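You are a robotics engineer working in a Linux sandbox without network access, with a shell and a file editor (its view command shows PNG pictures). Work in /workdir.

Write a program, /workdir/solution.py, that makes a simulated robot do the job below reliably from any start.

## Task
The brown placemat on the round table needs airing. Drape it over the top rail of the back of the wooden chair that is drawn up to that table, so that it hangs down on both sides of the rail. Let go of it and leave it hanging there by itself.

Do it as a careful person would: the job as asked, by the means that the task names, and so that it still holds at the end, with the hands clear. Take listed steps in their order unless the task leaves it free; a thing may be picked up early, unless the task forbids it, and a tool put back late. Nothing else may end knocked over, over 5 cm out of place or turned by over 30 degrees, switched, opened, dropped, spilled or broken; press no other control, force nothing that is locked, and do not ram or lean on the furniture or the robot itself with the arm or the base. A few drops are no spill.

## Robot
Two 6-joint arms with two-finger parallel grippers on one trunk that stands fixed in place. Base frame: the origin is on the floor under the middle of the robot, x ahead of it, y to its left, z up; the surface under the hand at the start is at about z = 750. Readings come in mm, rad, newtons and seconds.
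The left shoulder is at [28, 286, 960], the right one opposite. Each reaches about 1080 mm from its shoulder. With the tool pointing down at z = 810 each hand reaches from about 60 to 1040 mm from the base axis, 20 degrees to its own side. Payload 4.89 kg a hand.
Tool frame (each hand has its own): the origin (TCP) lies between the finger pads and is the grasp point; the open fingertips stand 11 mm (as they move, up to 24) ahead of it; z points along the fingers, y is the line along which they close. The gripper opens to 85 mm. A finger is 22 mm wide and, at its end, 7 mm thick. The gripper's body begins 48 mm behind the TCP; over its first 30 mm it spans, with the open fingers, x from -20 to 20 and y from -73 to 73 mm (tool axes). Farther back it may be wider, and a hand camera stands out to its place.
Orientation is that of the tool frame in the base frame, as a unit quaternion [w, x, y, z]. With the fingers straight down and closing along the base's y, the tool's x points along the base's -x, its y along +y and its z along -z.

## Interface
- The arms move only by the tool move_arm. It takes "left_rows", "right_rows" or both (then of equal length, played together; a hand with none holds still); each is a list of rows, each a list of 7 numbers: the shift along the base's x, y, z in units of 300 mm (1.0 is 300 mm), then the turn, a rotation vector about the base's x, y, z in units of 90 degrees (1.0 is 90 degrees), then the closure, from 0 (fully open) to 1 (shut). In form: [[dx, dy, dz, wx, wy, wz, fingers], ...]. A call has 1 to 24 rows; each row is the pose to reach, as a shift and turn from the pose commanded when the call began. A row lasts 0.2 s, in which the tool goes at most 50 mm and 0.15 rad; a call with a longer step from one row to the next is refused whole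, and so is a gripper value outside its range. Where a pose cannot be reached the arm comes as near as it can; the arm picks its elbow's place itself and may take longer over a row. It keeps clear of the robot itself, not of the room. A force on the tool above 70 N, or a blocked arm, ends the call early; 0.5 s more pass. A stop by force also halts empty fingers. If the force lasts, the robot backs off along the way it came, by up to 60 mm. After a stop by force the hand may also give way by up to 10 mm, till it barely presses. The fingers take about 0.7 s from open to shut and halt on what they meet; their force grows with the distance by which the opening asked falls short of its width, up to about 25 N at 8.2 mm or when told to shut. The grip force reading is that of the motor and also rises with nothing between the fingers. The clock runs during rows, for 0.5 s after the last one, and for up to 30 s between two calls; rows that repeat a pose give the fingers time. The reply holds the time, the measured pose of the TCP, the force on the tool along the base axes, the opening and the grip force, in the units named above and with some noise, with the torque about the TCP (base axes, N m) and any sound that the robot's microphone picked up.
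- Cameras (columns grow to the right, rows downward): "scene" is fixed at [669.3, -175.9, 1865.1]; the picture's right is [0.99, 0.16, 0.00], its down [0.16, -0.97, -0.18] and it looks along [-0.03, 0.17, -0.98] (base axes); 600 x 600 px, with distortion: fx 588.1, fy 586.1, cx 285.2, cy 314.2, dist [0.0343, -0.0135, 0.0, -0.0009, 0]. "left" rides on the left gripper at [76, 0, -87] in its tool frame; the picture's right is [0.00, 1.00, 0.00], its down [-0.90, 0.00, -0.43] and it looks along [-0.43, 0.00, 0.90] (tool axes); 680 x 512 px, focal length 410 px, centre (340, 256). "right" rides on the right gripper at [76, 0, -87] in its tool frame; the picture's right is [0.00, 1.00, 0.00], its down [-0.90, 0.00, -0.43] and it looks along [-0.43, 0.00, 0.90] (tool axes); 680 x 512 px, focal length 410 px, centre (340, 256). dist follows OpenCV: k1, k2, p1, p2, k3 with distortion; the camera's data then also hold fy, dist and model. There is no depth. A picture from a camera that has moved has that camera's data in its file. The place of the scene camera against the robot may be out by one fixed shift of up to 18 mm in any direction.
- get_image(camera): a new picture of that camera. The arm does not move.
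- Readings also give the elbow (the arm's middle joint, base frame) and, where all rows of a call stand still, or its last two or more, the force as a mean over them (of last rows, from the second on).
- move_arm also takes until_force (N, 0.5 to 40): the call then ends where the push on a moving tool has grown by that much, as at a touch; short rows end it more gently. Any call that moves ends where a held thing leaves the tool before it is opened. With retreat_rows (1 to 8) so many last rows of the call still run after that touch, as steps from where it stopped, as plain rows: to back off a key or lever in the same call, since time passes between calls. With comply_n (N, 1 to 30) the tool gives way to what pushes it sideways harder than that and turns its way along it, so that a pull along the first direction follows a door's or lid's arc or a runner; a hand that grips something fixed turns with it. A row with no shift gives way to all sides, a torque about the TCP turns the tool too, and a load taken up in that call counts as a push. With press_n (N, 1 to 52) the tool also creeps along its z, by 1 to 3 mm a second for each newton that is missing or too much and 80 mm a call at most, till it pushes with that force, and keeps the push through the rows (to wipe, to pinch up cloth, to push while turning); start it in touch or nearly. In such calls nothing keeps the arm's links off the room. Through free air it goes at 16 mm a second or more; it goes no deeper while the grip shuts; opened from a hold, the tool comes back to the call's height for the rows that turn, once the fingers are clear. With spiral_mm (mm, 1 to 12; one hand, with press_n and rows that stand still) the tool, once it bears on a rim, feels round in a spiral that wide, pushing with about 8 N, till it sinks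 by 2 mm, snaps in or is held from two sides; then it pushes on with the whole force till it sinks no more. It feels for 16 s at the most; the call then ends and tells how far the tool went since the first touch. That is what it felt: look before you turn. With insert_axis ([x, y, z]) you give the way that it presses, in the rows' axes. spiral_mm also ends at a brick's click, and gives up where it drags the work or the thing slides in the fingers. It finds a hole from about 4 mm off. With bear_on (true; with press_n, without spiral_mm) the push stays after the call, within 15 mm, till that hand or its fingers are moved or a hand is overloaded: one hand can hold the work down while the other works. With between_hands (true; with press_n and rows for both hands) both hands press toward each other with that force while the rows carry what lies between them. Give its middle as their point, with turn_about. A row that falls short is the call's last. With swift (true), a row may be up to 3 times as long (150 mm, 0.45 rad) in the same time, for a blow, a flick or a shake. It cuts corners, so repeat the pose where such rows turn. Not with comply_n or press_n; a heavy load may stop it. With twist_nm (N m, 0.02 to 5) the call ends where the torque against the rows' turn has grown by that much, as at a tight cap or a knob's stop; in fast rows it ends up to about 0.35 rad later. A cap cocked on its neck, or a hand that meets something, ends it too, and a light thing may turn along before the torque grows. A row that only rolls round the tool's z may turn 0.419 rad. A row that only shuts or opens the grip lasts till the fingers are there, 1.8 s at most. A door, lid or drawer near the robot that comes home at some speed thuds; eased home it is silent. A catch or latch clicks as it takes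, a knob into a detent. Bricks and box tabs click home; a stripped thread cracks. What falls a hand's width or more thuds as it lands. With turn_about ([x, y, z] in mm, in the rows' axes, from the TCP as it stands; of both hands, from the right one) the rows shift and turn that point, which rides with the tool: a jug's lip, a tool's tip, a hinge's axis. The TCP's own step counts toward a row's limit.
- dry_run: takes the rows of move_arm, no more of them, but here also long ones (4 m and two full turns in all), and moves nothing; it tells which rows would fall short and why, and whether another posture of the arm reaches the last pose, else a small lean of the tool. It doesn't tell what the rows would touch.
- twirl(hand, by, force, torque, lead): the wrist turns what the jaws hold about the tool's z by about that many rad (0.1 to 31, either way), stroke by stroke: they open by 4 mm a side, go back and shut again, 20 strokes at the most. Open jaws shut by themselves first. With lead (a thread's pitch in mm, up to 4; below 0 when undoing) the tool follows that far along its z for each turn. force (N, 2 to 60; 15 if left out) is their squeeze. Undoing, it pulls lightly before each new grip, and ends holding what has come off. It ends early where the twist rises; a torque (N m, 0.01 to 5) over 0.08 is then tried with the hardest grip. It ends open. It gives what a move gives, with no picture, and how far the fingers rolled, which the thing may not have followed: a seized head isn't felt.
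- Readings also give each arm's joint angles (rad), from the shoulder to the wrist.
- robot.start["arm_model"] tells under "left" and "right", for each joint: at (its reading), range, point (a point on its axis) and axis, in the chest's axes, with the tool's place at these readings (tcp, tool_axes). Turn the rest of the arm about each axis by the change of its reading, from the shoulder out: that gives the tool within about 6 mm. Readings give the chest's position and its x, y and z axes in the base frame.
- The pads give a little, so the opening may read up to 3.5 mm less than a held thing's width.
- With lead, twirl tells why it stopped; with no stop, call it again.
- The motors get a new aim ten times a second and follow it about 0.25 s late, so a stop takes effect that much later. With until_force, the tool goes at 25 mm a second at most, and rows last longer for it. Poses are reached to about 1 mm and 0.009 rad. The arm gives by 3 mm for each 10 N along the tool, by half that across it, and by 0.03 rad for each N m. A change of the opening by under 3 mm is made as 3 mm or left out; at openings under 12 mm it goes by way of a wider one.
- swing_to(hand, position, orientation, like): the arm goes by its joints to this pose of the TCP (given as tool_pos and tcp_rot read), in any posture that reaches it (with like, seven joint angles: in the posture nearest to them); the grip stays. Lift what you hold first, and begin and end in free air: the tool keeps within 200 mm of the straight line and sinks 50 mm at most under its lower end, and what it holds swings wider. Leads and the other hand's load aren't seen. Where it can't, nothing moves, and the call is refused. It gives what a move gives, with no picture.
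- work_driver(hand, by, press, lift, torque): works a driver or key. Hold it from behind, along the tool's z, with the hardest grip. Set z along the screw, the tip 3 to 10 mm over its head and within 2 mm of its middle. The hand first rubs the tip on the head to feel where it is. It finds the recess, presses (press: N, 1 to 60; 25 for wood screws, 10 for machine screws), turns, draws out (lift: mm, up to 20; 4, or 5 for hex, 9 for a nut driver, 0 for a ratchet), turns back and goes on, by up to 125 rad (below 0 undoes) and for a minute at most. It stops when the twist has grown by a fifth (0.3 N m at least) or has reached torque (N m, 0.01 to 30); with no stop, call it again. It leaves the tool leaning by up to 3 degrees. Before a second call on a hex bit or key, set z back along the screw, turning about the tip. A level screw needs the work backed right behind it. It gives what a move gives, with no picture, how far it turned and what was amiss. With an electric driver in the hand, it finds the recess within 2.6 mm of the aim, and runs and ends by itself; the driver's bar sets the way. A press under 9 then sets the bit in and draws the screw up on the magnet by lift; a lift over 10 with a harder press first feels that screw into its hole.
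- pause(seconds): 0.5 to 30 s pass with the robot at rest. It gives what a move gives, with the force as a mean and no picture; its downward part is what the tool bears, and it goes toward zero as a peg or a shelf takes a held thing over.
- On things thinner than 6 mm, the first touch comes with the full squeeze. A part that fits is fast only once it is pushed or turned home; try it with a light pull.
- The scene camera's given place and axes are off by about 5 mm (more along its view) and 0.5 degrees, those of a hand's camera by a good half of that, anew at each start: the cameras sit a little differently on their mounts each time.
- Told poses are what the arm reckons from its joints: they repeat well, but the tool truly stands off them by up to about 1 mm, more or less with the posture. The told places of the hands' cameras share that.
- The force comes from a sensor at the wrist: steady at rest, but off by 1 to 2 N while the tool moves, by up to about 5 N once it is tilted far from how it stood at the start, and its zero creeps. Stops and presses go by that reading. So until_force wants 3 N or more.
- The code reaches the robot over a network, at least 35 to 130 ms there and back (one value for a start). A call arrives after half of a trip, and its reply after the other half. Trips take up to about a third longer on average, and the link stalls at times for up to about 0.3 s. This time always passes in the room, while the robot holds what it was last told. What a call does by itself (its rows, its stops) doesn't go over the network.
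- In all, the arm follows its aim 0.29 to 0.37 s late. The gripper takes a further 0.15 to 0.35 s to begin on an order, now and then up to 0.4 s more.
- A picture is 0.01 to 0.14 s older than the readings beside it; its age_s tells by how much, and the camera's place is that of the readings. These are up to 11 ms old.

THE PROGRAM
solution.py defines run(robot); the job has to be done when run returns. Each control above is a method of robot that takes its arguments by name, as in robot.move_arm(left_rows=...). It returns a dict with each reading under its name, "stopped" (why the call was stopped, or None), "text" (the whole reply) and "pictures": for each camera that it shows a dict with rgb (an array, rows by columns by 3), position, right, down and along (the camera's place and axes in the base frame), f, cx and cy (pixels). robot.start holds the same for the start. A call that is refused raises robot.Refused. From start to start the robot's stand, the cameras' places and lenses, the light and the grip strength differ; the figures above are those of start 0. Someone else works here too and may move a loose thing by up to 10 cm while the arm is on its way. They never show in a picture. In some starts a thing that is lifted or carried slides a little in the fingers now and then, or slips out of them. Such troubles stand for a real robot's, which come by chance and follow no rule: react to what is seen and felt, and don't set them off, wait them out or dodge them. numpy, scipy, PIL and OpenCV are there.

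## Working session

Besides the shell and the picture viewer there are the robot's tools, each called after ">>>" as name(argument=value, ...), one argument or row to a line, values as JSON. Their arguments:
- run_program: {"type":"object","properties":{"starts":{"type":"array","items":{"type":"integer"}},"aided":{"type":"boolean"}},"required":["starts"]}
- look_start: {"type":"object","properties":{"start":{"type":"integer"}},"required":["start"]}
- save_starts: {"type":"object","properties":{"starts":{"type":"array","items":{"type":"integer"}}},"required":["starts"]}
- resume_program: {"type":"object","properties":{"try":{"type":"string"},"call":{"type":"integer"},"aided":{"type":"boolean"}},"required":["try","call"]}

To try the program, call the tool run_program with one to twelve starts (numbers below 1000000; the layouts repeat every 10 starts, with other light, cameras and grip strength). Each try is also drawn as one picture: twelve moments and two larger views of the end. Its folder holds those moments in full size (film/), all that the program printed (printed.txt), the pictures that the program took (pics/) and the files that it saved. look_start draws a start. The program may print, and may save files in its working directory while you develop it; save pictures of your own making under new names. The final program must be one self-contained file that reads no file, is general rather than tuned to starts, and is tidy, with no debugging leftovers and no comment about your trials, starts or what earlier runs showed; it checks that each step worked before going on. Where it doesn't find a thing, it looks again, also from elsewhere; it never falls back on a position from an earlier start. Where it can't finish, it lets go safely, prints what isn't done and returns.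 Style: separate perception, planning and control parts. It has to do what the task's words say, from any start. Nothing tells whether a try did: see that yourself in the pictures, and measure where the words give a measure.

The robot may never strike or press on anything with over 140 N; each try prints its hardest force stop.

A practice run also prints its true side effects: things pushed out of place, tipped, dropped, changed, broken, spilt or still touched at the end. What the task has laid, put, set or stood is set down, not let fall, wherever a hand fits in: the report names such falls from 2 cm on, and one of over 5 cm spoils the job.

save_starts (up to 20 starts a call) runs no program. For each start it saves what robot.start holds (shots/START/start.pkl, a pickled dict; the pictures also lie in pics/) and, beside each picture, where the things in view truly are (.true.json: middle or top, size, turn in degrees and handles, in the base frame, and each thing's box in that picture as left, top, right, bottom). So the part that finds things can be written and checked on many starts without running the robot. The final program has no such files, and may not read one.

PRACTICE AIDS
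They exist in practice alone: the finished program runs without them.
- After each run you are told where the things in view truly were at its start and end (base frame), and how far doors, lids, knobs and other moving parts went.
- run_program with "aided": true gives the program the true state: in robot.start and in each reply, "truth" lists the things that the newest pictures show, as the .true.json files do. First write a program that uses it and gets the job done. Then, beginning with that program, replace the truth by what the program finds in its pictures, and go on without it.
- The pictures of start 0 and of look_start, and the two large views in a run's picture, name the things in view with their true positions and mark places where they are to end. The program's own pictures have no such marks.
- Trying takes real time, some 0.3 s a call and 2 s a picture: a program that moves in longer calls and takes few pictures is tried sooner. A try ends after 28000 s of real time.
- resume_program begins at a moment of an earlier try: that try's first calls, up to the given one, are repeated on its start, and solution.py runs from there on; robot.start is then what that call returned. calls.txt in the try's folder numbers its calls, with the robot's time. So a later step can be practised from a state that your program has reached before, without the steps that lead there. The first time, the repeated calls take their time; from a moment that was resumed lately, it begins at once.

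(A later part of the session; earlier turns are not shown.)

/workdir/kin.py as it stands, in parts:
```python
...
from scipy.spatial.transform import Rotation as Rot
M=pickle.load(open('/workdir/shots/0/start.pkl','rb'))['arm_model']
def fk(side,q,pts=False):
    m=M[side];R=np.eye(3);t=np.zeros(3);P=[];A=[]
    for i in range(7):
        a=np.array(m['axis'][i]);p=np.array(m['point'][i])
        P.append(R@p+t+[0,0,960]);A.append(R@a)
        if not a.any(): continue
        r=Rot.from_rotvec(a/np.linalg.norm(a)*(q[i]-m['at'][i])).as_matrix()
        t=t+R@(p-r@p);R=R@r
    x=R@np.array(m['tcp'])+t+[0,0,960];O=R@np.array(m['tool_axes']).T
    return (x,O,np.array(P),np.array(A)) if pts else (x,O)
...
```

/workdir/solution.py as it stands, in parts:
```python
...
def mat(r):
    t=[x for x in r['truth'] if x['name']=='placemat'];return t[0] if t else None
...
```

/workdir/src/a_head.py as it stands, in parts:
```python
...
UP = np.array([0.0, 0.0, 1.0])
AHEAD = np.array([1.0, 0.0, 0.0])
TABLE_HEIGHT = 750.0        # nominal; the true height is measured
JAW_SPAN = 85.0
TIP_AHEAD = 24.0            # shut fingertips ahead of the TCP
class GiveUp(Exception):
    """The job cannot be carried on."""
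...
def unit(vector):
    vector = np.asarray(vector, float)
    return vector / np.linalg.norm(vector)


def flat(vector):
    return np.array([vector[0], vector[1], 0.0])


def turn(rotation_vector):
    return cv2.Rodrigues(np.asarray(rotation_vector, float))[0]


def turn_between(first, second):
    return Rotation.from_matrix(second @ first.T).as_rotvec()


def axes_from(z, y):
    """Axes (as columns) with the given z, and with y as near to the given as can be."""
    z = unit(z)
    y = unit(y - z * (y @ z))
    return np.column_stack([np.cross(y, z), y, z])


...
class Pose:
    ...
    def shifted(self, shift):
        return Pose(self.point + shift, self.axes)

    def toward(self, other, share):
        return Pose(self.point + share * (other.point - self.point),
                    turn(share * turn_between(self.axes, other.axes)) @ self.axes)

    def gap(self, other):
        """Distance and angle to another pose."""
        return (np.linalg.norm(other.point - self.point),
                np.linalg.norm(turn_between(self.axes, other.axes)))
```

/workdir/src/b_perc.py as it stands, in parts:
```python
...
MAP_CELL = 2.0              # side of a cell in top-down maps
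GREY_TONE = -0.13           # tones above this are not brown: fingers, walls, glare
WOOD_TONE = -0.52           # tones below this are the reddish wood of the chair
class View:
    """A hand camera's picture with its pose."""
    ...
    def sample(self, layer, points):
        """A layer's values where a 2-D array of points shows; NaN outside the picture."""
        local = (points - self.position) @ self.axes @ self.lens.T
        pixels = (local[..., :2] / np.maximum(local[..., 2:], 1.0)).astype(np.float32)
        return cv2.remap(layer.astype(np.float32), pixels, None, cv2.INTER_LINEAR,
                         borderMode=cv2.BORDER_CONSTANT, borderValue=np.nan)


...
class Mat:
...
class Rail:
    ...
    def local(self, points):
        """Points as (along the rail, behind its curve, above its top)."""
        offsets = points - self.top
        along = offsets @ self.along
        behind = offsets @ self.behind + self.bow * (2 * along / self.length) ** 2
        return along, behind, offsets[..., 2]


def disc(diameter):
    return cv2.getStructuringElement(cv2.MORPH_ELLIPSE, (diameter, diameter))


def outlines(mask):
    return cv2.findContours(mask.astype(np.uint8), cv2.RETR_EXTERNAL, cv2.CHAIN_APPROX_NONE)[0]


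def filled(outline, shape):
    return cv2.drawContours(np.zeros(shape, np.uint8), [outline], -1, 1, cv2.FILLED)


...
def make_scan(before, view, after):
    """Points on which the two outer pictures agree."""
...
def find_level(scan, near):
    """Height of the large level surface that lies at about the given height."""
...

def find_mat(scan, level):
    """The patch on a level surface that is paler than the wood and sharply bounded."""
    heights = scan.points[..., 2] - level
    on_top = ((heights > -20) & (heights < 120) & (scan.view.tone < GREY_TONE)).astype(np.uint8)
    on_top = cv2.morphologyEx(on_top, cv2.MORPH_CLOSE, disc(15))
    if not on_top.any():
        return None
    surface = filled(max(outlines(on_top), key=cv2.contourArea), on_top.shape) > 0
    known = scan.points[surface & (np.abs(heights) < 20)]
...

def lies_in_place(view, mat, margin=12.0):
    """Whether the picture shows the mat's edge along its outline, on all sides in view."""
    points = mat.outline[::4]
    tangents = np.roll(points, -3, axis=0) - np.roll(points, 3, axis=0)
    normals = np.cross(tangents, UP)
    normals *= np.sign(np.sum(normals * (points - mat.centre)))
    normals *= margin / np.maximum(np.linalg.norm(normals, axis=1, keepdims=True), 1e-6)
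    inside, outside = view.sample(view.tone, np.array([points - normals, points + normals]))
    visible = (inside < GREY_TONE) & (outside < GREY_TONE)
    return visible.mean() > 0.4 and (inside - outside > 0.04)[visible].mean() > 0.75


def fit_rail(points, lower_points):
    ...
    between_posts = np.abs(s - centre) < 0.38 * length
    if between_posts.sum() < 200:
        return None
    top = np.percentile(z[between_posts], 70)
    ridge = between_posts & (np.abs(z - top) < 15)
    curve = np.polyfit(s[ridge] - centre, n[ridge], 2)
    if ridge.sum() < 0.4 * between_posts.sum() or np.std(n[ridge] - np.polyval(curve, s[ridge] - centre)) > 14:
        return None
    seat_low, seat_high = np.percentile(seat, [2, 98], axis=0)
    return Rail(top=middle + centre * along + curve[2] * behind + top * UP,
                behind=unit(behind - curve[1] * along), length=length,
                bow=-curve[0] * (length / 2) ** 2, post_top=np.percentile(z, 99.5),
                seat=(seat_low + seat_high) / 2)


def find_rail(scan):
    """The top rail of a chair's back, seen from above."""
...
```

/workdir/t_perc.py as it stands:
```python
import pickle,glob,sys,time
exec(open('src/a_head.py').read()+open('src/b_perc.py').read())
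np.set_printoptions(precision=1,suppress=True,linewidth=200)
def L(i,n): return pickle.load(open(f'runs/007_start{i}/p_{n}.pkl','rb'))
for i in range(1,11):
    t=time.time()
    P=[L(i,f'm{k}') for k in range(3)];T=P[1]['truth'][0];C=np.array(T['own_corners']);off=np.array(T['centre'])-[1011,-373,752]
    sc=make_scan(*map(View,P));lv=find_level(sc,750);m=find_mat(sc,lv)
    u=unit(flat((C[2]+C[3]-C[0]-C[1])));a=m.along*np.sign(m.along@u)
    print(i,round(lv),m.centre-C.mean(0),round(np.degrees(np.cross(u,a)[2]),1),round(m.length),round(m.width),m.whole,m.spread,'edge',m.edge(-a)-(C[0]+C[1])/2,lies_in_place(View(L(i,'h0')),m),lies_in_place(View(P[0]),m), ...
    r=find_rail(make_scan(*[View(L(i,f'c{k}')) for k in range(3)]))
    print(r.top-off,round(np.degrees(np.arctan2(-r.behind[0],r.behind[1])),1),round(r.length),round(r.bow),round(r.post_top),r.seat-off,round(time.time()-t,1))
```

View /workdir/viz/a.jpg

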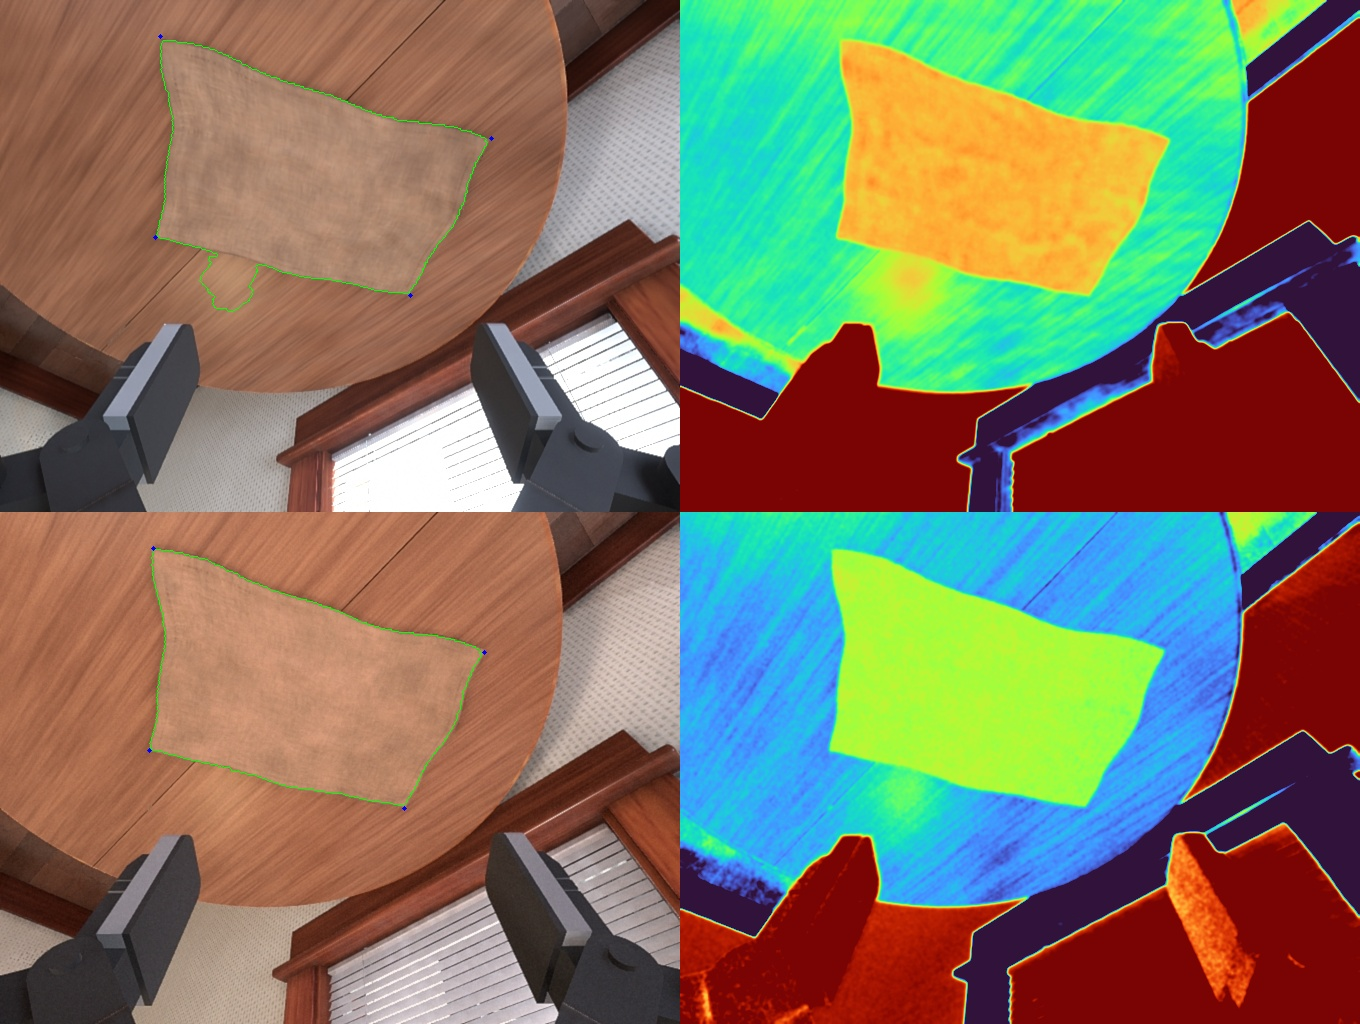

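```bash
cd /workdir && python3 - <<'E'
s=open('src/b_perc.py').read()
a=s.index('def find_mat(');b=s.index('def lies_in_place(')
s=s[:a]+'''def sharpest_patch(tone, seen):
    """Mask of the pale patch with the sharpest rim in a top-down map, or None."""
    inner = cv2.erode(seen.astype(np.uint8), disc(7))
    slope = np.hypot(*np.gradient(cv2.GaussianBlur(tone, (0, 0), 1.0))) * inner
    best, best_score = None, 0.0
    for threshold in np.arange(WOOD_TONE, GREY_TONE, 0.01):
        patches = (seen & (tone > threshold)).astype(np.uint8)
        for outline in outlines(cv2.morphologyEx(patches, cv2.MORPH_OPEN, disc(7))):
            area = cv2.contourArea(outline) * MAP_CELL ** 2
            if not 120 ** 2 < area < 550 ** 2:
                continue
            sharpness = np.minimum(slope[outline[:, 0, 1], outline[:, 0, 0]], 0.03).mean()
            if sharpness > 0.008 and sharpness * area ** 0.2 > best_score:
                best, best_score = outline, sharpness * area ** 0.2
    if best is None:
        return None

    # Glare on the wood has a soft rim, so flooding from outside takes it away.
    patch = filled(best, tone.shape)
    depth = cv2.distanceTransform(patch, cv2.DIST_L2, 5)
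    seeds = 2 * (depth > 0.55 * depth.max()) + ((cv2.dilate(patch, disc(9)) == 0) | ~seen)
    shades = np.clip((tone - WOOD_TONE) * 600, 0, 255).astype(np.uint8)
    flooded = cv2.watershed(cv2.merge([shades] * 3), np.minimum(seeds, 2).astype(np.int32)) == 2
    flooded = cv2.morphologyEx(flooded.astype(np.uint8), cv2.MORPH_OPEN, disc(5))
    return filled(max(outlines(flooded), key=cv2.contourArea), tone.shape) > 0


def find_mat(scan, level):
    """The mat on the wooden surface at this height, or None."""
    heights = scan.points[..., 2] - level
    on_top = (heights > -20) & (heights < 120) & (scan.view.tone < GREY_TONE)
    on_top = cv2.morphologyEx(on_top.astype(np.uint8), cv2.MORPH_CLOSE, disc(15))
    if not on_top.any():
        return None
    surface = filled(max(outlines(on_top), key=cv2.contourArea), on_top.shape) > 0
    known = scan.points[surface & np.isfinite(heights) & (np.abs(heights) < 120)]
    if len(known) < 2000:
        return None
    low, high = np.percentile(known, [0.1, 99.9], axis=0)
    x, y = np.meshgrid(*(np.arange(low[k] - 30, high[k] + 30, MAP_CELL) for k in (0, 1)))
    grid = np.dstack([x, y, np.full_like(x, level)])
    tone = np.nan_to_num(scan.view.sample(scan.view.tone, grid))
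    seen = (scan.view.sample(surface, grid) > 0.5) & (tone < GREY_TONE)
    patch = sharpest_patch(tone, seen)
    if patch is None:
        return None

    centre = grid[patch].mean(axis=0)
    spreads, directions = np.linalg.eigh(np.cov(grid[patch][:, :2].T))
    sides = np.sqrt(12 * spreads)
    rectangle = (np.abs((grid - centre)[..., :2] @ directions) < sides / 2).all(axis=-1)
    squareness = (patch & rectangle).sum() / (patch | rectangle).sum()
    raised = (scan.view.sample(heights, grid)[patch] > 25).mean()
    columns, rows = outlines(patch)[0][:, 0].T
    at_border = cv2.erode(seen.astype(np.uint8), disc(7))[rows, columns] == 0
    return Mat(grid[rows, columns], centre, flat(directions[:, 1]), sides[1], sides[0],
               whole=at_border.mean() < 0.02, spread=squareness > 0.87 and raised < 0.03)


'''+s[b:]
s+='''def hang_length(scan, rail, side):
    """How far cloth reaches down from the rail on its seat's side (-1) or behind it (+1)."""
    tone = scan.view.tone
    along, behind, above = rail.local(scan.points[(tone > WOOD_TONE) & (tone < GREY_TONE)])
    near = (np.abs(along) < rail.length / 2) & (np.abs(behind) < 120) & (above < 0)
    lean = 0.2 * -above if side < 0 else 0.0
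    near &= side * behind + 12 > 0.5 * lean - 0.1 * -above * (side > 0)
    cells = np.unique(np.column_stack([-above[near], along[near]]) // 10, axis=0)
    widths = 10 * np.bincount(cells[:, 0].astype(int), minlength=50)
    bare = np.convolve(widths, np.ones(3) / 3, "same") < 60
    return 10.0 * (2 + bare[2:].argmax())


def rail_unmoved(earlier, later, rail):
    """Whether the chair's wood shows at the same pixels in two pictures from one place."""
    along, above = np.meshgrid(np.linspace(-0.6, 0.6, 120) * rail.length, np.arange(-150, 50, 3))
    points = rail.top + along[..., None] * rail.along + above[..., None] * UP
    first, second = (view.sample(view.tone, points) for view in (earlier, later))
    both = np.isfinite(first) & np.isfinite(second)
    return both.any() and np.corrcoef(first[both], second[both])[0, 1] > 0.75


'''
open('src/b_perc.py','w').write(s)
E
python3 t_perc.py
cat > src/c_plan.py <<'E'
# =============================================================================
# Planning
# =============================================================================

PINCH_OPENING = 72.0
PINCH_GAP = 8.0             # the outer finger comes down this far beside the cloth


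class ArmModel:
    """Kinematics of one arm."""

    def __init__(self, start, side):
        model = start["arm_model"][side]
        chest, chest_axes = np.array(start["chest position"]), np.array(start["chest axes"])
        self.rest = np.array(model["at"])
        self.limits = np.array(model["range"]).T
        self.points = chest + np.array(model["point"]) @ chest_axes
        self.axes = np.array(model["axis"]) @ chest_axes
        self.tool = Pose(chest + np.array(model["tcp"]) @ chest_axes,
                         (np.array(model["tool_axes"]) @ chest_axes).T)
        self.base = flat(self.points[0])

    def forward(self, angles):
        """The tool's pose, and each joint's point and axis."""
        rotation, shift = np.eye(3), np.zeros(3)
        points, axes = [], []
        for point, axis, change in zip(self.points, self.axes, angles - self.rest):
            points.append(rotation @ point + shift)
            axes.append(rotation @ axis)
            rotation = rotation @ turn(axis * change)
            shift = points[-1] - rotation @ point
        return (Pose(rotation @ self.tool.point + shift, rotation @ self.tool.axes),
                np.array(points), np.array(axes))

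    def solve(self, pose):
        """Joint angles for a pose in the arm's starting posture, or None."""
        angles = self.rest.copy()
        for _ in range(80):
            tool, points, axes = self.forward(angles)
            error = np.append(pose.point - tool.point, 300 * turn_between(tool.axes, pose.axes))
            if np.linalg.norm(error) < 0.5:
                return angles
            jacobian = np.vstack([np.cross(axes, tool.point - points).T, 300 * axes.T])
            step = jacobian.T @ np.linalg.solve(jacobian @ jacobian.T + 100 * np.eye(6), error)
            angles = np.clip(angles + step * min(1, 0.25 / np.abs(step).max()), *self.limits)
        return None

    def reaches(self, pose, lowest_wrist=0.0):
        """Whether the pose is reached with a bent elbow and the wrist not locked or low."""
        angles = self.solve(pose)
        return (angles is not None and angles[3] > 0.2 and np.sin(angles[5]) > 0.3
                and self.forward(angles)[1][3:6, 2].min() > lowest_wrist)


@dataclass
class Pinch:
    pose: Pose              # TCP at the height of the cloth
    to_middle: float        # cloth between the fingertips and the mat's middle
    to_end: float           # cloth between the fingertips and the free end


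def pinch_at(arm, mat, outward):
    """A pinch that turns up the mat's edge on the given side."""
    edge = mat.edge(outward)
    point = edge - outward * (PINCH_OPENING / 2 - PINCH_GAP)
    sideways = np.cross(UP, point - arm.base)
    axes = axes_from(-UP, outward if outward @ sideways > 0 else -outward)
    span = np.linalg.norm(mat.edge(-outward) - edge)
    taken = PINCH_OPENING - PINCH_GAP
    return Pinch(Pose(point, axes), span / 2 - taken, span - taken)


def nearer_pinch(arm, mat, direction):
    pinches = [pinch_at(arm, mat, sign * direction) for sign in (1, -1)]
    return min(pinches, key=lambda pinch: np.linalg.norm(flat(pinch.pose.point) - arm.base))


def can_pinch(arm, pinch):
    return arm.reaches(pinch.pose.shifted(60 * UP))


def plan_pull(arm, mat):
    """A pinch on the nearer long side, and the shift that brings a short side into reach."""
    wanted, pinch = nearer_pinch(arm, mat, mat.along), nearer_pinch(arm, mat, mat.across)
    if not can_pinch(arm, pinch):
        raise GiveUp("the placemat lies out of reach")
    way = unit(flat(pinch.pose.point - mat.centre))
    for distance in range(60, 300, 20):
        if arm.reaches(wanted.pose.shifted(way * (distance - 30) + 60 * UP)):
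            return pinch, way * distance
    raise GiveUp("the placemat cannot be drawn into reach")


@dataclass
class Drape:
    """The tool's way, in stretches."""
    lift: list              # off the table to above the seat
    cross: list             # over the rail
    lower: list             # free half down behind the rail, held half over it
    lay: list               # held half down to the chair's back


def plan_drape(arm, pinch, mat, rail, table_level):
    """The way of a hand that holds the mat by this pinch.

    The tool leans toward the rail's far side as much as the reach needs. Once
    the free half hangs behind the rail, the fingertips circle the rail at the
    distance that leaves the mat's middle on top of it.
    """
    facing = np.sign(pinch.pose.axes[:, 1] @ rail.behind) or 1.0

    def leaning(tip, degrees):
        sine, cosine = np.sin(np.radians(degrees)), np.cos(np.radians(degrees))
        axes = axes_from(sine * rail.behind - cosine * UP, facing * (cosine * rail.behind + sine * UP))
        return Pose(tip - TIP_AHEAD * axes[:, 2], axes)

    def first_reached(tips, degrees):
        for tip in tips:
            for lean in sorted(range(0, 95, 5), key=lambda lean: abs(lean - degrees)):
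                if arm.reaches(leaning(tip, lean), table_level + 85):
                    return leaning(tip, lean)
        raise GiveUp("the chair's back lies out of reach")

    def around_rail(degrees):
        angle = np.radians(degrees)
        return rail.top + pinch.to_middle * (np.cos(angle) * UP - np.sin(angle) * rail.behind)

    high = (rail.post_top + pinch.to_end + 55) * UP
    peeled = pinch.pose.shifted(100 * UP + 25 * unit(flat(arm.base - pinch.pose.point)))
    toward_seat = [flat(mat.centre + share * (rail.seat - mat.centre)) + (table_level + pinch.to_end) * UP
                   for share in np.arange(0.5, 1.01, 0.1)]
    return Drape(
        lift=[peeled, first_reached(toward_seat, 25),
              first_reached([flat(rail.top) - 230 * rail.behind + high], 45)],
        cross=[first_reached([flat(rail.top) + past * rail.behind + high for past in (65, 45, 25)], 70)],
        lower=[first_reached([around_rail(0) + 40 * rail.behind + 10 * UP], 55)]
        + [first_reached([around_rail(degrees)], 55 - degrees / 7.5) for degrees in range(0, 121, 20)],
        lay=[first_reached([around_rail(degrees)], 35) for degrees in (133, 146)])


def watch_point(arm, rail):
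    """Where the free hand's camera sees the back of the chair from behind, out of the way."""
    side = rail.along * np.sign((arm.base - rail.top) @ rail.along)
    return rail.top + 330 * side + 310 * rail.behind + 290 * UP


E
cat > src/d_ctrl.py <<'E'
# =============================================================================
# Control
# =============================================================================

ROW_TIME = 0.2
MOST_ROWS = 22
EMPTY_WIDTH = 1.5           # shut jaws read less than this with nothing between them


class Link:
    """The robot and its newest readings."""

    def __init__(self, robot):
        self.robot = robot
        self.readings = robot.start

    def move(self, **arguments):
        self.readings = self.robot.move_arm(**arguments)
        return self.readings["stopped"]

    def pause(self, seconds):
        self.readings = self.robot.pause(seconds=seconds)

    def view(self, camera):
        return View(self.robot.get_image(camera=camera)["pictures"][camera])


class Hand:
    """One arm with its gripper and camera."""

    def __init__(self, link, side):
        self.link, self.side = link, side
        self.arm = ArmModel(link.robot.start, side)
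        self.closure = 0.0
        camera, tool = View(link.robot.start["pictures"][side]), self.pose
        self.mount = Pose((camera.position - tool.point) @ tool.axes, tool.axes.T @ camera.axes)

    @property
    def pose(self):
        w, x, y, z = self.link.readings[f"{self.side}_tcp_rot"]
        return Pose(np.array(self.link.readings[f"{self.side}_tool_pos"], float),
                    Rotation.from_quat([x, y, z, w]).as_matrix())

    @property
    def holds(self):
        return self.closure == 1.0 and self.link.readings[f"{self.side}_width"] > EMPTY_WIDTH

    def play(self, poses, **options):
        """One call through these poses; gives why it was stopped, or None."""
        now = self.pose
        rows = [[*((pose.point - now.point) / 300).tolist(),
                 *(turn_between(now.axes, pose.axes) / (np.pi / 2)).tolist(), self.closure]
                for pose in poses]
        return self.link.move(**{f"{self.side}_rows": rows}, **options)

    def follow(self, way, speed=220.0, **options):
        """Go through the poses with a soft start and end; gives why it was stopped, or None."""
        way = list(way)
        while way:
            knots = [self.pose] + way
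            gaps = np.array([a.gap(b) for a, b in zip(knots, knots[1:])])
            steps = np.maximum(gaps[:, 0] / (speed * ROW_TIME), gaps[:, 1] / 0.13)
            marks = np.append(0, np.cumsum(steps + 1e-6))
            calls = int(np.ceil(marks[-1] / (MOST_ROWS - 2)))
            span = marks[-1] / calls
            count = int(np.ceil(span)) + 2
            weights = np.minimum(np.minimum(np.arange(1, count + 1), np.arange(count, 0, -1)), 3)
            poses = []
            for mark in span * np.cumsum(weights) / weights.sum():
                k = min(np.searchsorted(marks, mark) - 1, len(way) - 1)
                poses.append(knots[k].toward(knots[k + 1], (mark - marks[k]) / (marks[k + 1] - marks[k])))
            stopped = self.play(poses, **options)
            if stopped:
                return stopped
            if self.pose.gap(poses[-1])[0] > 25:
                return "the arm fell short"
            way = way[k:] if calls > 1 else []
        return None

    def go(self, *way, **options):
        """Move through free air."""
        stopped = self.follow(way, **options)
        if stopped:
            raise GiveUp(f"the {self.side} hand could not go on ({stopped})")

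    def open(self, width=JAW_SPAN):
        self.closure = 1 - width / JAW_SPAN
        self.play([self.pose] * 3)

    def pinch(self):
        """Shut the jaws while they bear on the cloth; tells whether they hold some."""
        self.closure = 1.0
        self.play([self.pose] * 5, press_n=8)
        return self.holds

    def aiming(self, position, target, heading=None):
        """The tool's pose that points the camera from a position at a target."""
        heading = flat(target - position) if heading is None else heading
        axes = axes_from(target - position, heading + UP) @ self.mount.axes.T
        return Pose(position - axes @ self.mount.point, axes)

    def view(self):
        return self.link.view(self.side)

    def scan(self, position, target, heading=None):
        middle = self.aiming(position, target, heading)
        step = middle.axes @ self.mount.axes[:, 0] * 0.14 * np.linalg.norm(target - position)
        if step @ (middle.point - self.pose.point) < 0:
            step = -step
        views = []
        for offset in (-step, 0 * step, step):
            self.go(middle.shifted(offset))
            views.append(self.view())
        return make_scan(*views)


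E
cat > src/e_job.py <<'E'
# =============================================================================
# The job
# =============================================================================

class Job:
    def __init__(self, robot):
        self.link = Link(robot)
        self.worker, self.watcher = Hand(self.link, "right"), Hand(self.link, "left")
        self.table_level = TABLE_HEIGHT
        self.mat = self.rail = None

    def look_for_mat(self):
        hand = self.worker
        position = hand.arm.base + 580 * AHEAD + 1350 * UP
        target = hand.arm.base + 1060 * AHEAD + TABLE_HEIGHT * UP
        scan = hand.scan(position, target)
        self.table_level = find_level(scan, TABLE_HEIGHT)
        self.mat = find_mat(scan, self.table_level)
        note("mat", self.mat.centre, self.mat.length, self.mat.width, self.mat.whole, self.mat.spread)

    def look_for_rail(self):
        hand = self.watcher
        if self.rail is None:
            target = hand.arm.base * 0.5 + 500 * AHEAD + 850 * UP
            self.rail = find_rail(hand.scan(target + 470 * UP, target, AHEAD))
        else:
            target = self.rail.top - 50 * self.rail.behind
            self.rail = find_rail(hand.scan(target + 470 * UP, target, self.rail.along))
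        note("rail", self.rail)

    def take_hold(self, pinch):
        hand = self.worker
        hand.closure = 1 - PINCH_OPENING / JAW_SPAN
        hand.go(pinch.pose.shifted(200 * UP + 100 * unit(flat(hand.arm.base - pinch.pose.point))),
                pinch.pose.shifted(50 * UP))
        hand.follow([pinch.pose.shifted(-15 * UP)], until_force=4)
        note("in place", lies_in_place(self.watcher.view(), self.mat))
        return hand.pinch()

    def do(self):
        self.look_for_rail()
        self.look_for_mat()
        self.watcher.go(self.watcher.aiming(flat(self.rail.seat) + 1250 * UP, self.mat.centre + 150 * unit(flat(self.mat.centre - self.rail.seat))))
        pinch = nearer_pinch(self.worker.arm, self.mat, self.mat.along)
        if not can_pinch(self.worker.arm, pinch):
            pull, shift = plan_pull(self.worker.arm, self.mat)
            note("pull", shift)
            self.take_hold(pull)
            self.worker.go(self.worker.pose.shifted(8 * UP), self.worker.pose.shifted(8 * UP + shift), speed=100)
            self.worker.open()
            self.worker.go(self.worker.pose.shifted(120 * UP))
            self.look_for_mat()
            pinch = nearer_pinch(self.worker.arm, self.mat, self.mat.along)
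        note("pinch", pinch.pose.point, pinch.to_middle, pinch.to_end, self.take_hold(pinch))
        self.look_for_rail()
        rail = self.rail
        self.watcher.go(self.watcher.aiming(watch_point(self.watcher.arm, rail), rail.top - 60 * UP))
        before = self.watcher.view()
        drape = plan_drape(self.worker.arm, pinch, self.mat, rail, self.table_level)
        self.worker.go(*drape.lift, speed=180)
        note("unmoved", rail_unmoved(before, self.watcher.view(), rail))
        self.worker.go(*drape.cross, speed=130)
        self.worker.go(*drape.lower, speed=150)
        note("lay", self.worker.follow(drape.lay, until_force=6), self.worker.holds)
        self.worker.open(42)
        pose = self.worker.pose
        self.worker.go(pose.shifted(-130 * pose.axes[:, 2]))
        self.worker.closure = 0.0
        front = self.worker.scan(rail.top - 400 * rail.behind + 220 * UP, rail.top - 90 * UP)
        back = self.watcher.scan(watch_point(self.watcher.arm, rail), rail.top - 60 * UP)
        note("hang", hang_length(front, rail, -1), hang_length(back, rail, 1))


def run(robot):
    try:
        Job(robot).do()
    except GiveUp as reason:
        print("Not done:", reason)
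        robot.pause(seconds=1.5)
        for c in ("left", "right", "scene"):
            robot.get_image(camera=c)
E
cat > src/z_dev.py <<'E'


# ---- development only
import pickle as _pk
np.set_printoptions(precision=1, suppress=True, linewidth=200)
_log = open("log.txt", "w")
def note(*a):
    print(*[round(x, 1) if isinstance(x, float) else x for x in a], file=_log, flush=True)
_move, _n = Link.move, [0]
def _logged_move(self, **k):
    s = _move(self, **k); r = self.readings
    h = "left" if "left_rows" in k else "right"
    note("  ", r["time_s"], h, len(k[h + "_rows"]), r[h + "_tool_pos"], "F", r[h + "_ft_force"], "w", r[h + "_width"], "q", r[h + "_joint angles"], s or "", [l for l in r["text"].split("\n") if "sound" in l or "heard" in l] or "")
    return s
Link.move = _logged_move
def _view(self, camera):
    r = self.robot.get_image(camera=camera); p = r["pictures"][camera]
    _n[0] += 1
    _pk.dump(dict(p, truth=r.get("truth")), open(f"v{_n[0]:02d}_{camera}.pkl", "wb"))
    note("   view", _n[0], camera, [(t["centre"], t.get("own_corners")) for t in r.get("truth") or []] or "")
    return View(p)
Link.view = _view
E
cat > build.sh <<'E'
#!/bin/bash
cd /workdir; cat src/a_head.py src/b_perc.py src/c_plan.py src/d_ctrl.py src/e_job.py "$@" > solution.py; python3 -c "import runpy,os;os.chdir('/tmp');runpy.run_path('/workdir/solution.py')"
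E
chmod +x build.sh; ./build.sh src/z_dev.py
```

```text
1 751 [ 3.9  7.8 -2.7] -1.2 462 319 True True edge [ 1.  15.1 -2.7] False True | [551.8 268.8 845.3] 2.9 374 33 873 [555.4  -7.5 443. ] 0.7
2 756 [9.8 4.4 2. ] -1.5 459 319 True True edge [ 6.3 13.9  2. ] False True | [548.4 269.8 850.9] 2.9 367 33 876 [557.   -0.8 446.6] 0.7
3 742 [ 10.2   8.7 -12.1] -1.6 467 323 True True edge [  5.3  14.  -12.1] False True | [553.2 267.7 851.6] 2.7 371 35 878 [566.3   9.3 449.2] 0.7
4 747 [10.7  4.9 -7.2] -1.5 463 320 True True edge [ 6.7 12.6 -7.2] False True | [551.  270.2 855.3] 2.7 366 34 881 [555.5 -11.  448.4] 0.8
5 739 [ 19.7   4.6 -15.2] -1.7 469 325 True True edge [ 13.9   9.4 -15.2] False True | [550.4 269.5 847.6] 3.3 369 26 873 [559.2  -1.6 436.7] 0.7
6 749 [ 6.6  5.9 -5.2] -1.7 461 318 True True edge [ 2.2 14.4 -5.2] False True | [548.5 266.5 852.4] 2.7 366 34 883 [564.3  -0.7 447.2] 0.7
7 752 [ 5.7  6.  -2.3] -1.3 462 320 True True edge [ 2.6 13.5 -2.3] False True | [550.8 263.1 844.9] 2.6 368 23 872 [555.7 -12.2 446.3] 0.7
8 747 [ 7.3  4.  -7.2] -1.0 463 321 True True edge [ 5.  10.8 -7.2] False True | [545.9 269.2 850.3] 3.5 367 34 879 [555.4 234.2 442. ] 0.8
9 754 [7.2 8.8 0.4] -1.9 464 321 True True edge [ 1.8 16.2  0.4] False True | [547.8 263.8 852.4] 3.0 368 33 879 [559.4  -3.1 453.8] 0.7
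10 755 [1.  5.8 1.2] -1.6 457 316 True True edge [-2.5 16.1  1.2] False True | [547.9 268.8 844.2] 3.2 366 32 872 [560.3   6.5 444.7] 0.6
```

```bash
cd /workdir && python3 - <<'E'
s=open('src/b_perc.py').read()
s=s.replace("""    seat_low, seat_high = np.percentile(seat, [2, 98], axis=0)
""","""    seat_low, seat_high = np.percentile(seat[(seat - middle) @ behind < 0], [2, 98], axis=0)
""")
open('src/b_perc.py','w').write(s)
E
./build.sh src/z_dev.py
```

```text
(no output)
```

>>> run_program(
  starts=[20,21,22,23,24,25,26,27,28,29,30,31],
)

```text
start 20: the program ran to its end; ended at 78 s after 46 calls; force stops 0; side effects: none; picture: runs/008_start20/film.png
truly, at the start (base frame, mm): placemat middle [1011.0, -373.0, 752.0], its own corners [[788.0, -558.0, 753.0], [1091.0, -645.0, 755.0], [1222.0, -201.0, 756.0], [919.0, -114.0, 752.0]], 100% lying open
truly, at the end (base frame, mm): placemat middle [551.0, 250.0, 747.0], its own corners [[411.0, 182.0, 606.0], [704.0, 213.0, 614.0], [693.0, 274.0, 658.0], [399.0, 282.0, 657.0]], 21% lying open

start 21: the program ran to its end; ended at 40 s after 28 calls; force stops 0; side effects: placemat left is still touched; picture: runs/008_start21/film.png
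truly, at the start (base frame, mm): placemat middle [1011.0, -445.0, 752.0], its own corners [[787.0, -629.0, 753.0], [1091.0, -716.0, 755.0], [1221.0, -272.0, 756.0], [919.0, -185.0, 752.0]], 100% lying open
truly, at the end (base frame, mm): placemat middle [1002.0, -472.0, 753.0], its own corners [[796.0, -660.0, 752.0], [1070.0, -739.0, 753.0], [1211.0, -300.0, 756.0], [908.0, -215.0, 752.0]], 98% lying open
Not done: the left hand could not go on (the arm fell short)

start 22: the program ran to its end; ended at 38 s after 28 calls; force stops 0; side effects: placemat left is still touched; picture: runs/008_start22/film.png
truly, at the start (base frame, mm): placemat middle [975.0, -409.0, 752.0], its own corners [[752.0, -594.0, 753.0], [1055.0, -680.0, 755.0], [1186.0, -237.0, 756.0], [883.0, -150.0, 752.0]], 100% lying open
truly, at the end (base frame, mm): placemat middle [966.0, -438.0, 754.0], its own corners [[764.0, -627.0, 752.0], [1028.0, -702.0, 752.0], [1177.0, -270.0, 756.0], [874.0, -181.0, 752.0]], 96% lying open
Not done: the left hand could not go on (the arm fell short)

start 23: the program ran to its end; ended at 76 s after 46 calls; force stops 0; side effects: none; picture: runs/008_start23/film.png
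truly, at the start (base frame, mm): placemat middle [1011.0, -374.0, 752.0], its own corners [[787.0, -558.0, 753.0], [1091.0, -645.0, 755.0], [1221.0, -202.0, 756.0], [919.0, -114.0, 752.0]], 100% lying open
truly, at the end (base frame, mm): placemat middle [551.0, 254.0, 748.0], its own corners [[399.0, 184.0, 623.0], [705.0, 211.0, 629.0], [698.0, 295.0, 649.0], [399.0, 283.0, 642.0]], 19% lying open

start 24: the program ran to its end; ended at 36 s after 28 calls; force stops 0; side effects: placemat left is still touched; picture: runs/008_start24/film.png
truly, at the start (base frame, mm): placemat middle [1011.0, -445.0, 752.0], its own corners [[787.0, -629.0, 753.0], [1091.0, -716.0, 755.0], [1221.0, -272.0, 756.0], [919.0, -185.0, 752.0]], 100% lying open
truly, at the end (base frame, mm): placemat middle [1002.0, -472.0, 753.0], its own corners [[797.0, -661.0, 752.0], [1071.0, -738.0, 753.0], [1211.0, -300.0, 756.0], [907.0, -215.0, 752.0]], 97% lying open
Not done: the left hand could not go on (the arm fell short)

start 25: the program ran to its end; ended at 38 s after 28 calls; force stops 0; side effects: placemat left is still touched; picture: runs/008_start25/film.png
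truly, at the start (base frame, mm): placemat middle [975.0, -409.0, 752.0], its own corners [[752.0, -594.0, 753.0], [1055.0, -680.0, 755.0], [1186.0, -237.0, 756.0], [883.0, -150.0, 752.0]], 100% lying open
truly, at the end (base frame, mm): placemat middle [966.0, -436.0, 753.0], its own corners [[762.0, -624.0, 752.0], [1034.0, -702.0, 752.0], [1176.0, -265.0, 756.0], [872.0, -179.0, 752.0]], 97% lying open
Not done: the left hand could not go on (the arm fell short)

start 26: the program ran to its end; ended at 75 s after 46 calls; force stops 0; side effects: none; picture: runs/008_start26/film.png
truly, at the start (base frame, mm): placemat middle [1011.0, -374.0, 752.0], its own corners [[787.0, -558.0, 753.0], [1091.0, -645.0, 755.0], [1221.0, -202.0, 756.0], [919.0, -114.0, 752.0]], 100% lying open
truly, at the end (base frame, mm): placemat middle [549.0, 255.0, 749.0], its own corners [[410.0, 192.0, 618.0], [713.0, 203.0, 644.0], [681.0, 299.0, 636.0], [388.0, 286.0, 646.0]], 20% lying open

start 27: the program ran to its end; ended at 61 s after 41 calls; force stops 0; side effects: placemat left is still touched; picture: runs/008_start27/film.png
truly, at the start (base frame, mm): placemat middle [1011.0, -444.0, 752.0], its own corners [[788.0, -629.0, 753.0], [1091.0, -715.0, 755.0], [1222.0, -272.0, 756.0], [919.0, -185.0, 752.0]], 100% lying open
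truly, at the end (base frame, mm): placemat middle [923.0, -448.0, 753.0], its own corners [[717.0, -639.0, 752.0], [994.0, -713.0, 752.0], [1129.0, -274.0, 756.0], [824.0, -194.0, 752.0]], 97% lying open
Not done: the left hand could not go on (stopped in row 12 (left hand): the arm was blocked (forearm on the robot's body); the commanded pose is now the measured one)

start 28: the program ran to its end; ended at 36 s after 28 calls; force stops 0; side effects: placemat left is still touched; picture: runs/008_start28/film.png
truly, at the start (base frame, mm): placemat middle [976.0, -409.0, 752.0], its own corners [[752.0, -593.0, 753.0], [1056.0, -680.0, 755.0], [1186.0, -237.0, 756.0], [883.0, -149.0, 752.0]], 100% lying open
truly, at the end (base frame, mm): placemat middle [967.0, -436.0, 753.0], its own corners [[761.0, -625.0, 752.0], [1034.0, -702.0, 752.0], [1177.0, -265.0, 756.0], [874.0, -179.0, 752.0]], 98% lying open
Not done: the left hand could not go on (the arm fell short)

start 29: the program ran to its end; ended at 72 s after 46 calls; force stops 0; side effects: none; picture: runs/008_start29/film.png
truly, at the start (base frame, mm): placemat middle [1011.0, -374.0, 752.0], its own corners [[787.0, -558.0, 753.0], [1091.0, -645.0, 755.0], [1221.0, -202.0, 756.0], [919.0, -114.0, 752.0]], 100% lying open
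truly, at the end (base frame, mm): placemat middle [552.0, 254.0, 748.0], its own corners [[413.0, 203.0, 613.0], [715.0, 202.0, 642.0], [683.0, 302.0, 639.0], [389.0, 280.0, 648.0]], 20% lying open

start 30: the program ran to its end; ended at 107 s after 59 calls; force stops 0; side effects: none; picture: runs/008_start30/film.png
truly, at the start (base frame, mm): placemat middle [1011.0, -374.0, 752.0], its own corners [[787.0, -558.0, 753.0], [1091.0, -645.0, 755.0], [1221.0, -202.0, 756.0], [919.0, -114.0, 752.0]], 100% lying open
truly, at the end (base frame, mm): placemat middle [548.0, 252.0, 750.0], its own corners [[400.0, 188.0, 647.0], [673.0, 217.0, 615.0], [712.0, 291.0, 657.0], [411.0, 291.0, 631.0]], 21% lying open

start 31: the program ran to its end; ended at 63 s after 41 calls; force stops 0; side effects: placemat left is still touched; picture: runs/008_start31/film.png
truly, at the start (base frame, mm): placemat middle [1011.0, -444.0, 752.0], its own corners [[788.0, -629.0, 753.0], [1091.0, -715.0, 755.0], [1222.0, -272.0, 756.0], [919.0, -185.0, 752.0]], 100% lying open
truly, at the end (base frame, mm): placemat middle [921.0, -436.0, 754.0], its own corners [[727.0, -639.0, 752.0], [1007.0, -696.0, 752.0], [1117.0, -251.0, 756.0], [808.0, -188.0, 752.0]], 97% lying open
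Not done: the left hand could not go on (the arm fell short)
```

```bash
cd /workdir; cut -c1-230 runs/008_start20/log.txt | grep -v view; echo; tail -5 runs/008_start21/log.txt | cut -c1-250;  tail -3 runs/008_start27/log.txt| cut -c1-250; for i in 23 26 27 29 30 31; do echo == $i; grep -v '^  ' runs/008_start$i/log.txt | grep -v ^rail | cut -c1-150; done
```

```text
   2.1 left 7 [561.7, 275.3, 1210.1] F [1.0, 0.7, 0.3] w 85.1 q [0.017, 0.339, 0.0, 0.946, 0.843, 1.562, 0.014]  
   3.8 left 4 [562.4, 210.3, 1210.3] F [0.2, -0.1, -0.2] w 85.1 q [0.122, 0.396, 0.0, 0.866, 0.82, 1.518, 0.11]  
   5.4 left 4 [562.0, 144.6, 1209.5] F [0.6, 0.0, 0.8] w 85.1 q [0.223, 0.473, 0.0, 0.756, 0.789, 1.475, 0.208]  
rail Rail(top=array([546.3, 265.5, 844.7]), behind=array([-0.1,  1. ,  0. ]), length=np.float64(368.1026636130549), bow=np.float64(30.986507052870472), post_top=np.float64(873.9300489425345), seat=array([558.7,   2.6, 447.7]))
   8.2 right 8 [735.1, -312.3, 1281.9] F [-0.1, -0.2, 0.0] w 85.1 q [-0.045, 0.36, 0.0, 0.855, 1.445, 1.557, -0.045]  
   10.0 right 5 [734.4, -420.5, 1281.5] F [-0.1, 1.1, 0.2] w 85.1 q [-0.218, 0.33, 0.0, 0.897, 1.454, 1.525, -0.216]  
   11.8 right 5 [734.9, -528.2, 1281.9] F [-0.1, -0.3, -0.2] w 85.1 q [-0.386, 0.368, 0.0, 0.836, 1.408, 1.487, -0.372]  
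mat [1015.2 -373.   750.2] 462.6 322.3 True True
   15.5 left 12 [642.7, -66.1, 1215.2] F [0.3, 0.0, -1.1] w 85.1 q [0.485, 0.344, 0.0, 1.192, 2.059, 1.47, -0.178]  
   19.3 right 15 [955.1, -560.6, 800.6] F [0.5, -0.1, -0.5] w 71.9 q [-0.304, 1.278, 0.0, 0.396, 1.67, 1.573, 0.005]  
   21.7 right 4 [955.1, -560.5, 767.8] F [0.9, -0.2, 1.2] w 72.3 q [-0.305, 1.297, 0.0, 0.442, 1.74, 1.569, 0.003] stopped in row 3 (right hand): the force on the tool changed by as much as was asked; the commanded pose now lies o
in place True
   25.9 right 5 [955.5, -559.3, 776.3] F [0.5, 2.2, 7.6] w 7.9 q [-0.304, 1.283, 0.0, 0.452, 1.744, 1.569, 0.003]  
pinch [ 954.6 -560.5  750.2] 166.6 397.1 True
   29.0 left 12 [584.2, 151.4, 1204.8] F [1.1, -0.1, 0.2] w 85.1 q [0.197, 0.515, 0.0, 0.703, 0.784, 1.461, 0.229]  
   30.8 left 4 [581.0, 217.8, 1205.3] F [0.8, -0.3, 0.4] w 85.1 q [0.098, 0.435, 0.0, 0.824, 0.815, 1.503, 0.138]  
   33.4 left 4 [578.4, 282.4, 1203.9] F [0.3, 0.4, 0.0] w 85.1 q [0.0, 0.375, 0.0, 0.913, 0.845, 1.555, 0.045]  
rail Rail(top=array([546.7, 265.2, 845.1]), behind=array([-0.1,  1. ,  0. ]), length=np.float64(368.01692999389854), bow=np.float64(31.853102013645767), post_top=np.float64(873.4504237547075), seat=array([560.3,  -1. , 443.5]))
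   37.0 left 11 [282.8, 488.8, 1093.4] F [0.6, -0.5, -0.9] w 85.1 q [-1.529, -0.878, 0.0, 2.169, 0.99, 1.208, -2.286]  
   41.1 right 16 [817.9, -276.8, 1094.2] F [1.4, -0.5, -2.6] w 4.0 q [-0.094, 0.66, 0.0, 0.833, 1.449, 1.232, -0.07]  
   45.0 right 16 [559.6, 18.0, 1342.3] F [2.0, 0.5, -3.4] w 4.0 q [0.25, 0.206, 0.0, 1.058, 1.461, 0.81, 0.283]  
unmoved True
   48.9 right 14 [544.2, 307.9, 1333.0] F [3.1, 2.3, -4.5] w 4.0 q [0.599, 0.613, 0.0, 0.899, 2.48, 0.634, 1.065]  
   52.4 right 14 [548.2, 243.7, 1026.0] F [2.8, 1.3, -3.9] w 4.0 q [0.555, 0.621, 0.0, 1.477, 2.704, 0.773, 0.768]  
   55.9 right 14 [554.9, 106.5, 780.0] F [2.0, 0.5, -2.3] w 4.0 q [0.421, 0.777, 0.0, 1.78, 2.852, 0.932, 0.469]  
   59.6 right 4 [551.7, 158.2, 726.7] F [2.1, 1.0, -1.1] w 4.0 q [0.518, 0.913, 0.0, 1.634, 2.848, 1.031, 0.55]  
lay None True
   61.6 right 3 [551.7, 158.2, 726.7] F [2.2, 0.3, -1.6] w 41.9 q [0.518, 0.913, 0.0, 1.634, 2.848, 1.031, 0.55]  
   63.3 right 5 [556.5, 83.4, 833.4] F [1.5, 0.3, -2.9] w 41.9 q [0.408, 0.634, 0.0, 1.787, 2.658, 1.002, 0.428]  
   67.0 right 15 [632.0, -23.3, 1021.3] F [0.9, 0.3, -2.3] w 85.1 q [0.253, 0.387, 0.0, 1.511, 2.0, 1.114, -1.347]  
   68.7 right 4 [561.5, -26.1, 1021.1] F [1.9, 0.3, -2.4] w 85.1 q [0.279, 0.244, 0.0, 1.71, 2.07, 1.115, -1.316]  
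   70.3 right 4 [491.1, -29.6, 1021.0] F [1.5, 0.2, -2.3] w 85.1 q [0.316, 0.103, 0.0, 1.883, 2.121, 1.129, -1.269]  
   73.2 left 4 [241.4, 439.9, 1092.9] F [0.4, -0.1, -0.7] w 85.1 q [-2.246, -1.189, 0.0, 2.117, 0.468, 1.487, -2.969]  
   75.7 left 4 [282.6, 490.0, 1093.1] F [-0.4, -0.6, -1.3] w 85.1 q [-1.531, -0.874, 0.0, 2.169, 0.991, 1.21, -2.29]  
   77.4 left 4 [334.9, 549.7, 1093.3] F [0.4, -0.7, -0.5] w 85.1 q [-1.309, -0.614, 0.0, 2.124, 1.293, 1.154, -2.058]  
hang 250.0 90.0

   view 9 left 
   33.7 left 4 [577.6, 209.2, 1204.3] F [0.1, -0.9, 0.7] w 85.3 q [0.113, 0.428, 0.0, 0.836, 0.826, 1.499, 0.145]  
   view 10 left 
rail Rail(top=array([545. , 190.9, 844.7]), behind=array([-0.,  1.,  0.]), length=np.float64(364.7032794696), bow=np.float64(34.149930550696794), post_top=np.float64(873.1920594801928), seat=array([553.1, -77.1, 443.7]))
   37.8 left 11 [306.7, 399.3, 1102.6] F [0.2, -1.2, -0.7] w 85.3 q [-1.059, -0.963, 0.0, 2.192, 1.152, 1.183, -1.716]  
   view 14 left 
rail Rail(top=array([550.8, 194. , 848. ]), behind=array([-0.,  1.,  0.]), length=np.float64(366.0380560753712), bow=np.float64(32.0731846143605), post_top=np.float64(877.6167348332389), seat=array([559.3, -70.8, 453.2]))
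   58.5 left 12 [310.2, 402.8, 1104.9] F [0.3, 0.1, -0.2] w 85.3 q [-1.096, -0.958, 0.0, 2.187, 1.129, 1.161, -1.778] stopped in row 12 (left hand): the arm was blocked (forearm on the robot's body); the commanded pose is now the measured one 
== 23
mat [1018.5 -374.2  747.4] 465.6 322.3 True True
in place True
pinch [ 956.  -563.   747.4] 167.5 398.9 True
unmoved True
lay None True
hang 240.0 30.0
== 26
mat [1008.9 -375.1  752.1] 461.6 318.7 True True
in place True
pinch [ 947.1 -562.2  752.1] 165.9 395.8 True
unmoved True
lay None True
hang 300.0 210.0
== 27
mat [1014.9 -450.5  746.8] 463.9 334.3 True True
pull [-58.5  13.3   0. ]
in place True
mat [ 931.5 -425.5  742.2] 461.3 320.8 False True
in place True
pinch [ 876.9 -614.5  742.2] 165.1 394.2 True
== 29
mat [1006.1 -376.9  756.6] 458.8 318.0 True True
in place True
pinch [ 944.3 -562.8  756.6] 164.9 393.9 True
unmoved True
lay None True
hang 300.0 50.0
== 30
mat [1028.8 -403.2  749.6] 491.4 364.2 True False
pull [-99. -14.   0.]
in place False
mat [ 887.2 -393.9  752.5] 445.3 304.8 False True
in place True
pinch [ 849.5 -597.7  752.5] 166.9 397.7 True
unmoved True
lay None True
hang 230.0 20.0
== 31
mat [1012.9 -450.1  750.7] 462.8 320.8 True True
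pull [-57.2  18.1   0. ]
in place True
mat [ 926.4 -416.6  756.3] 454.1 316.4 True True
in place True
pinch [ 882.  -603.8  756.3] 161.6 387.2 True
```

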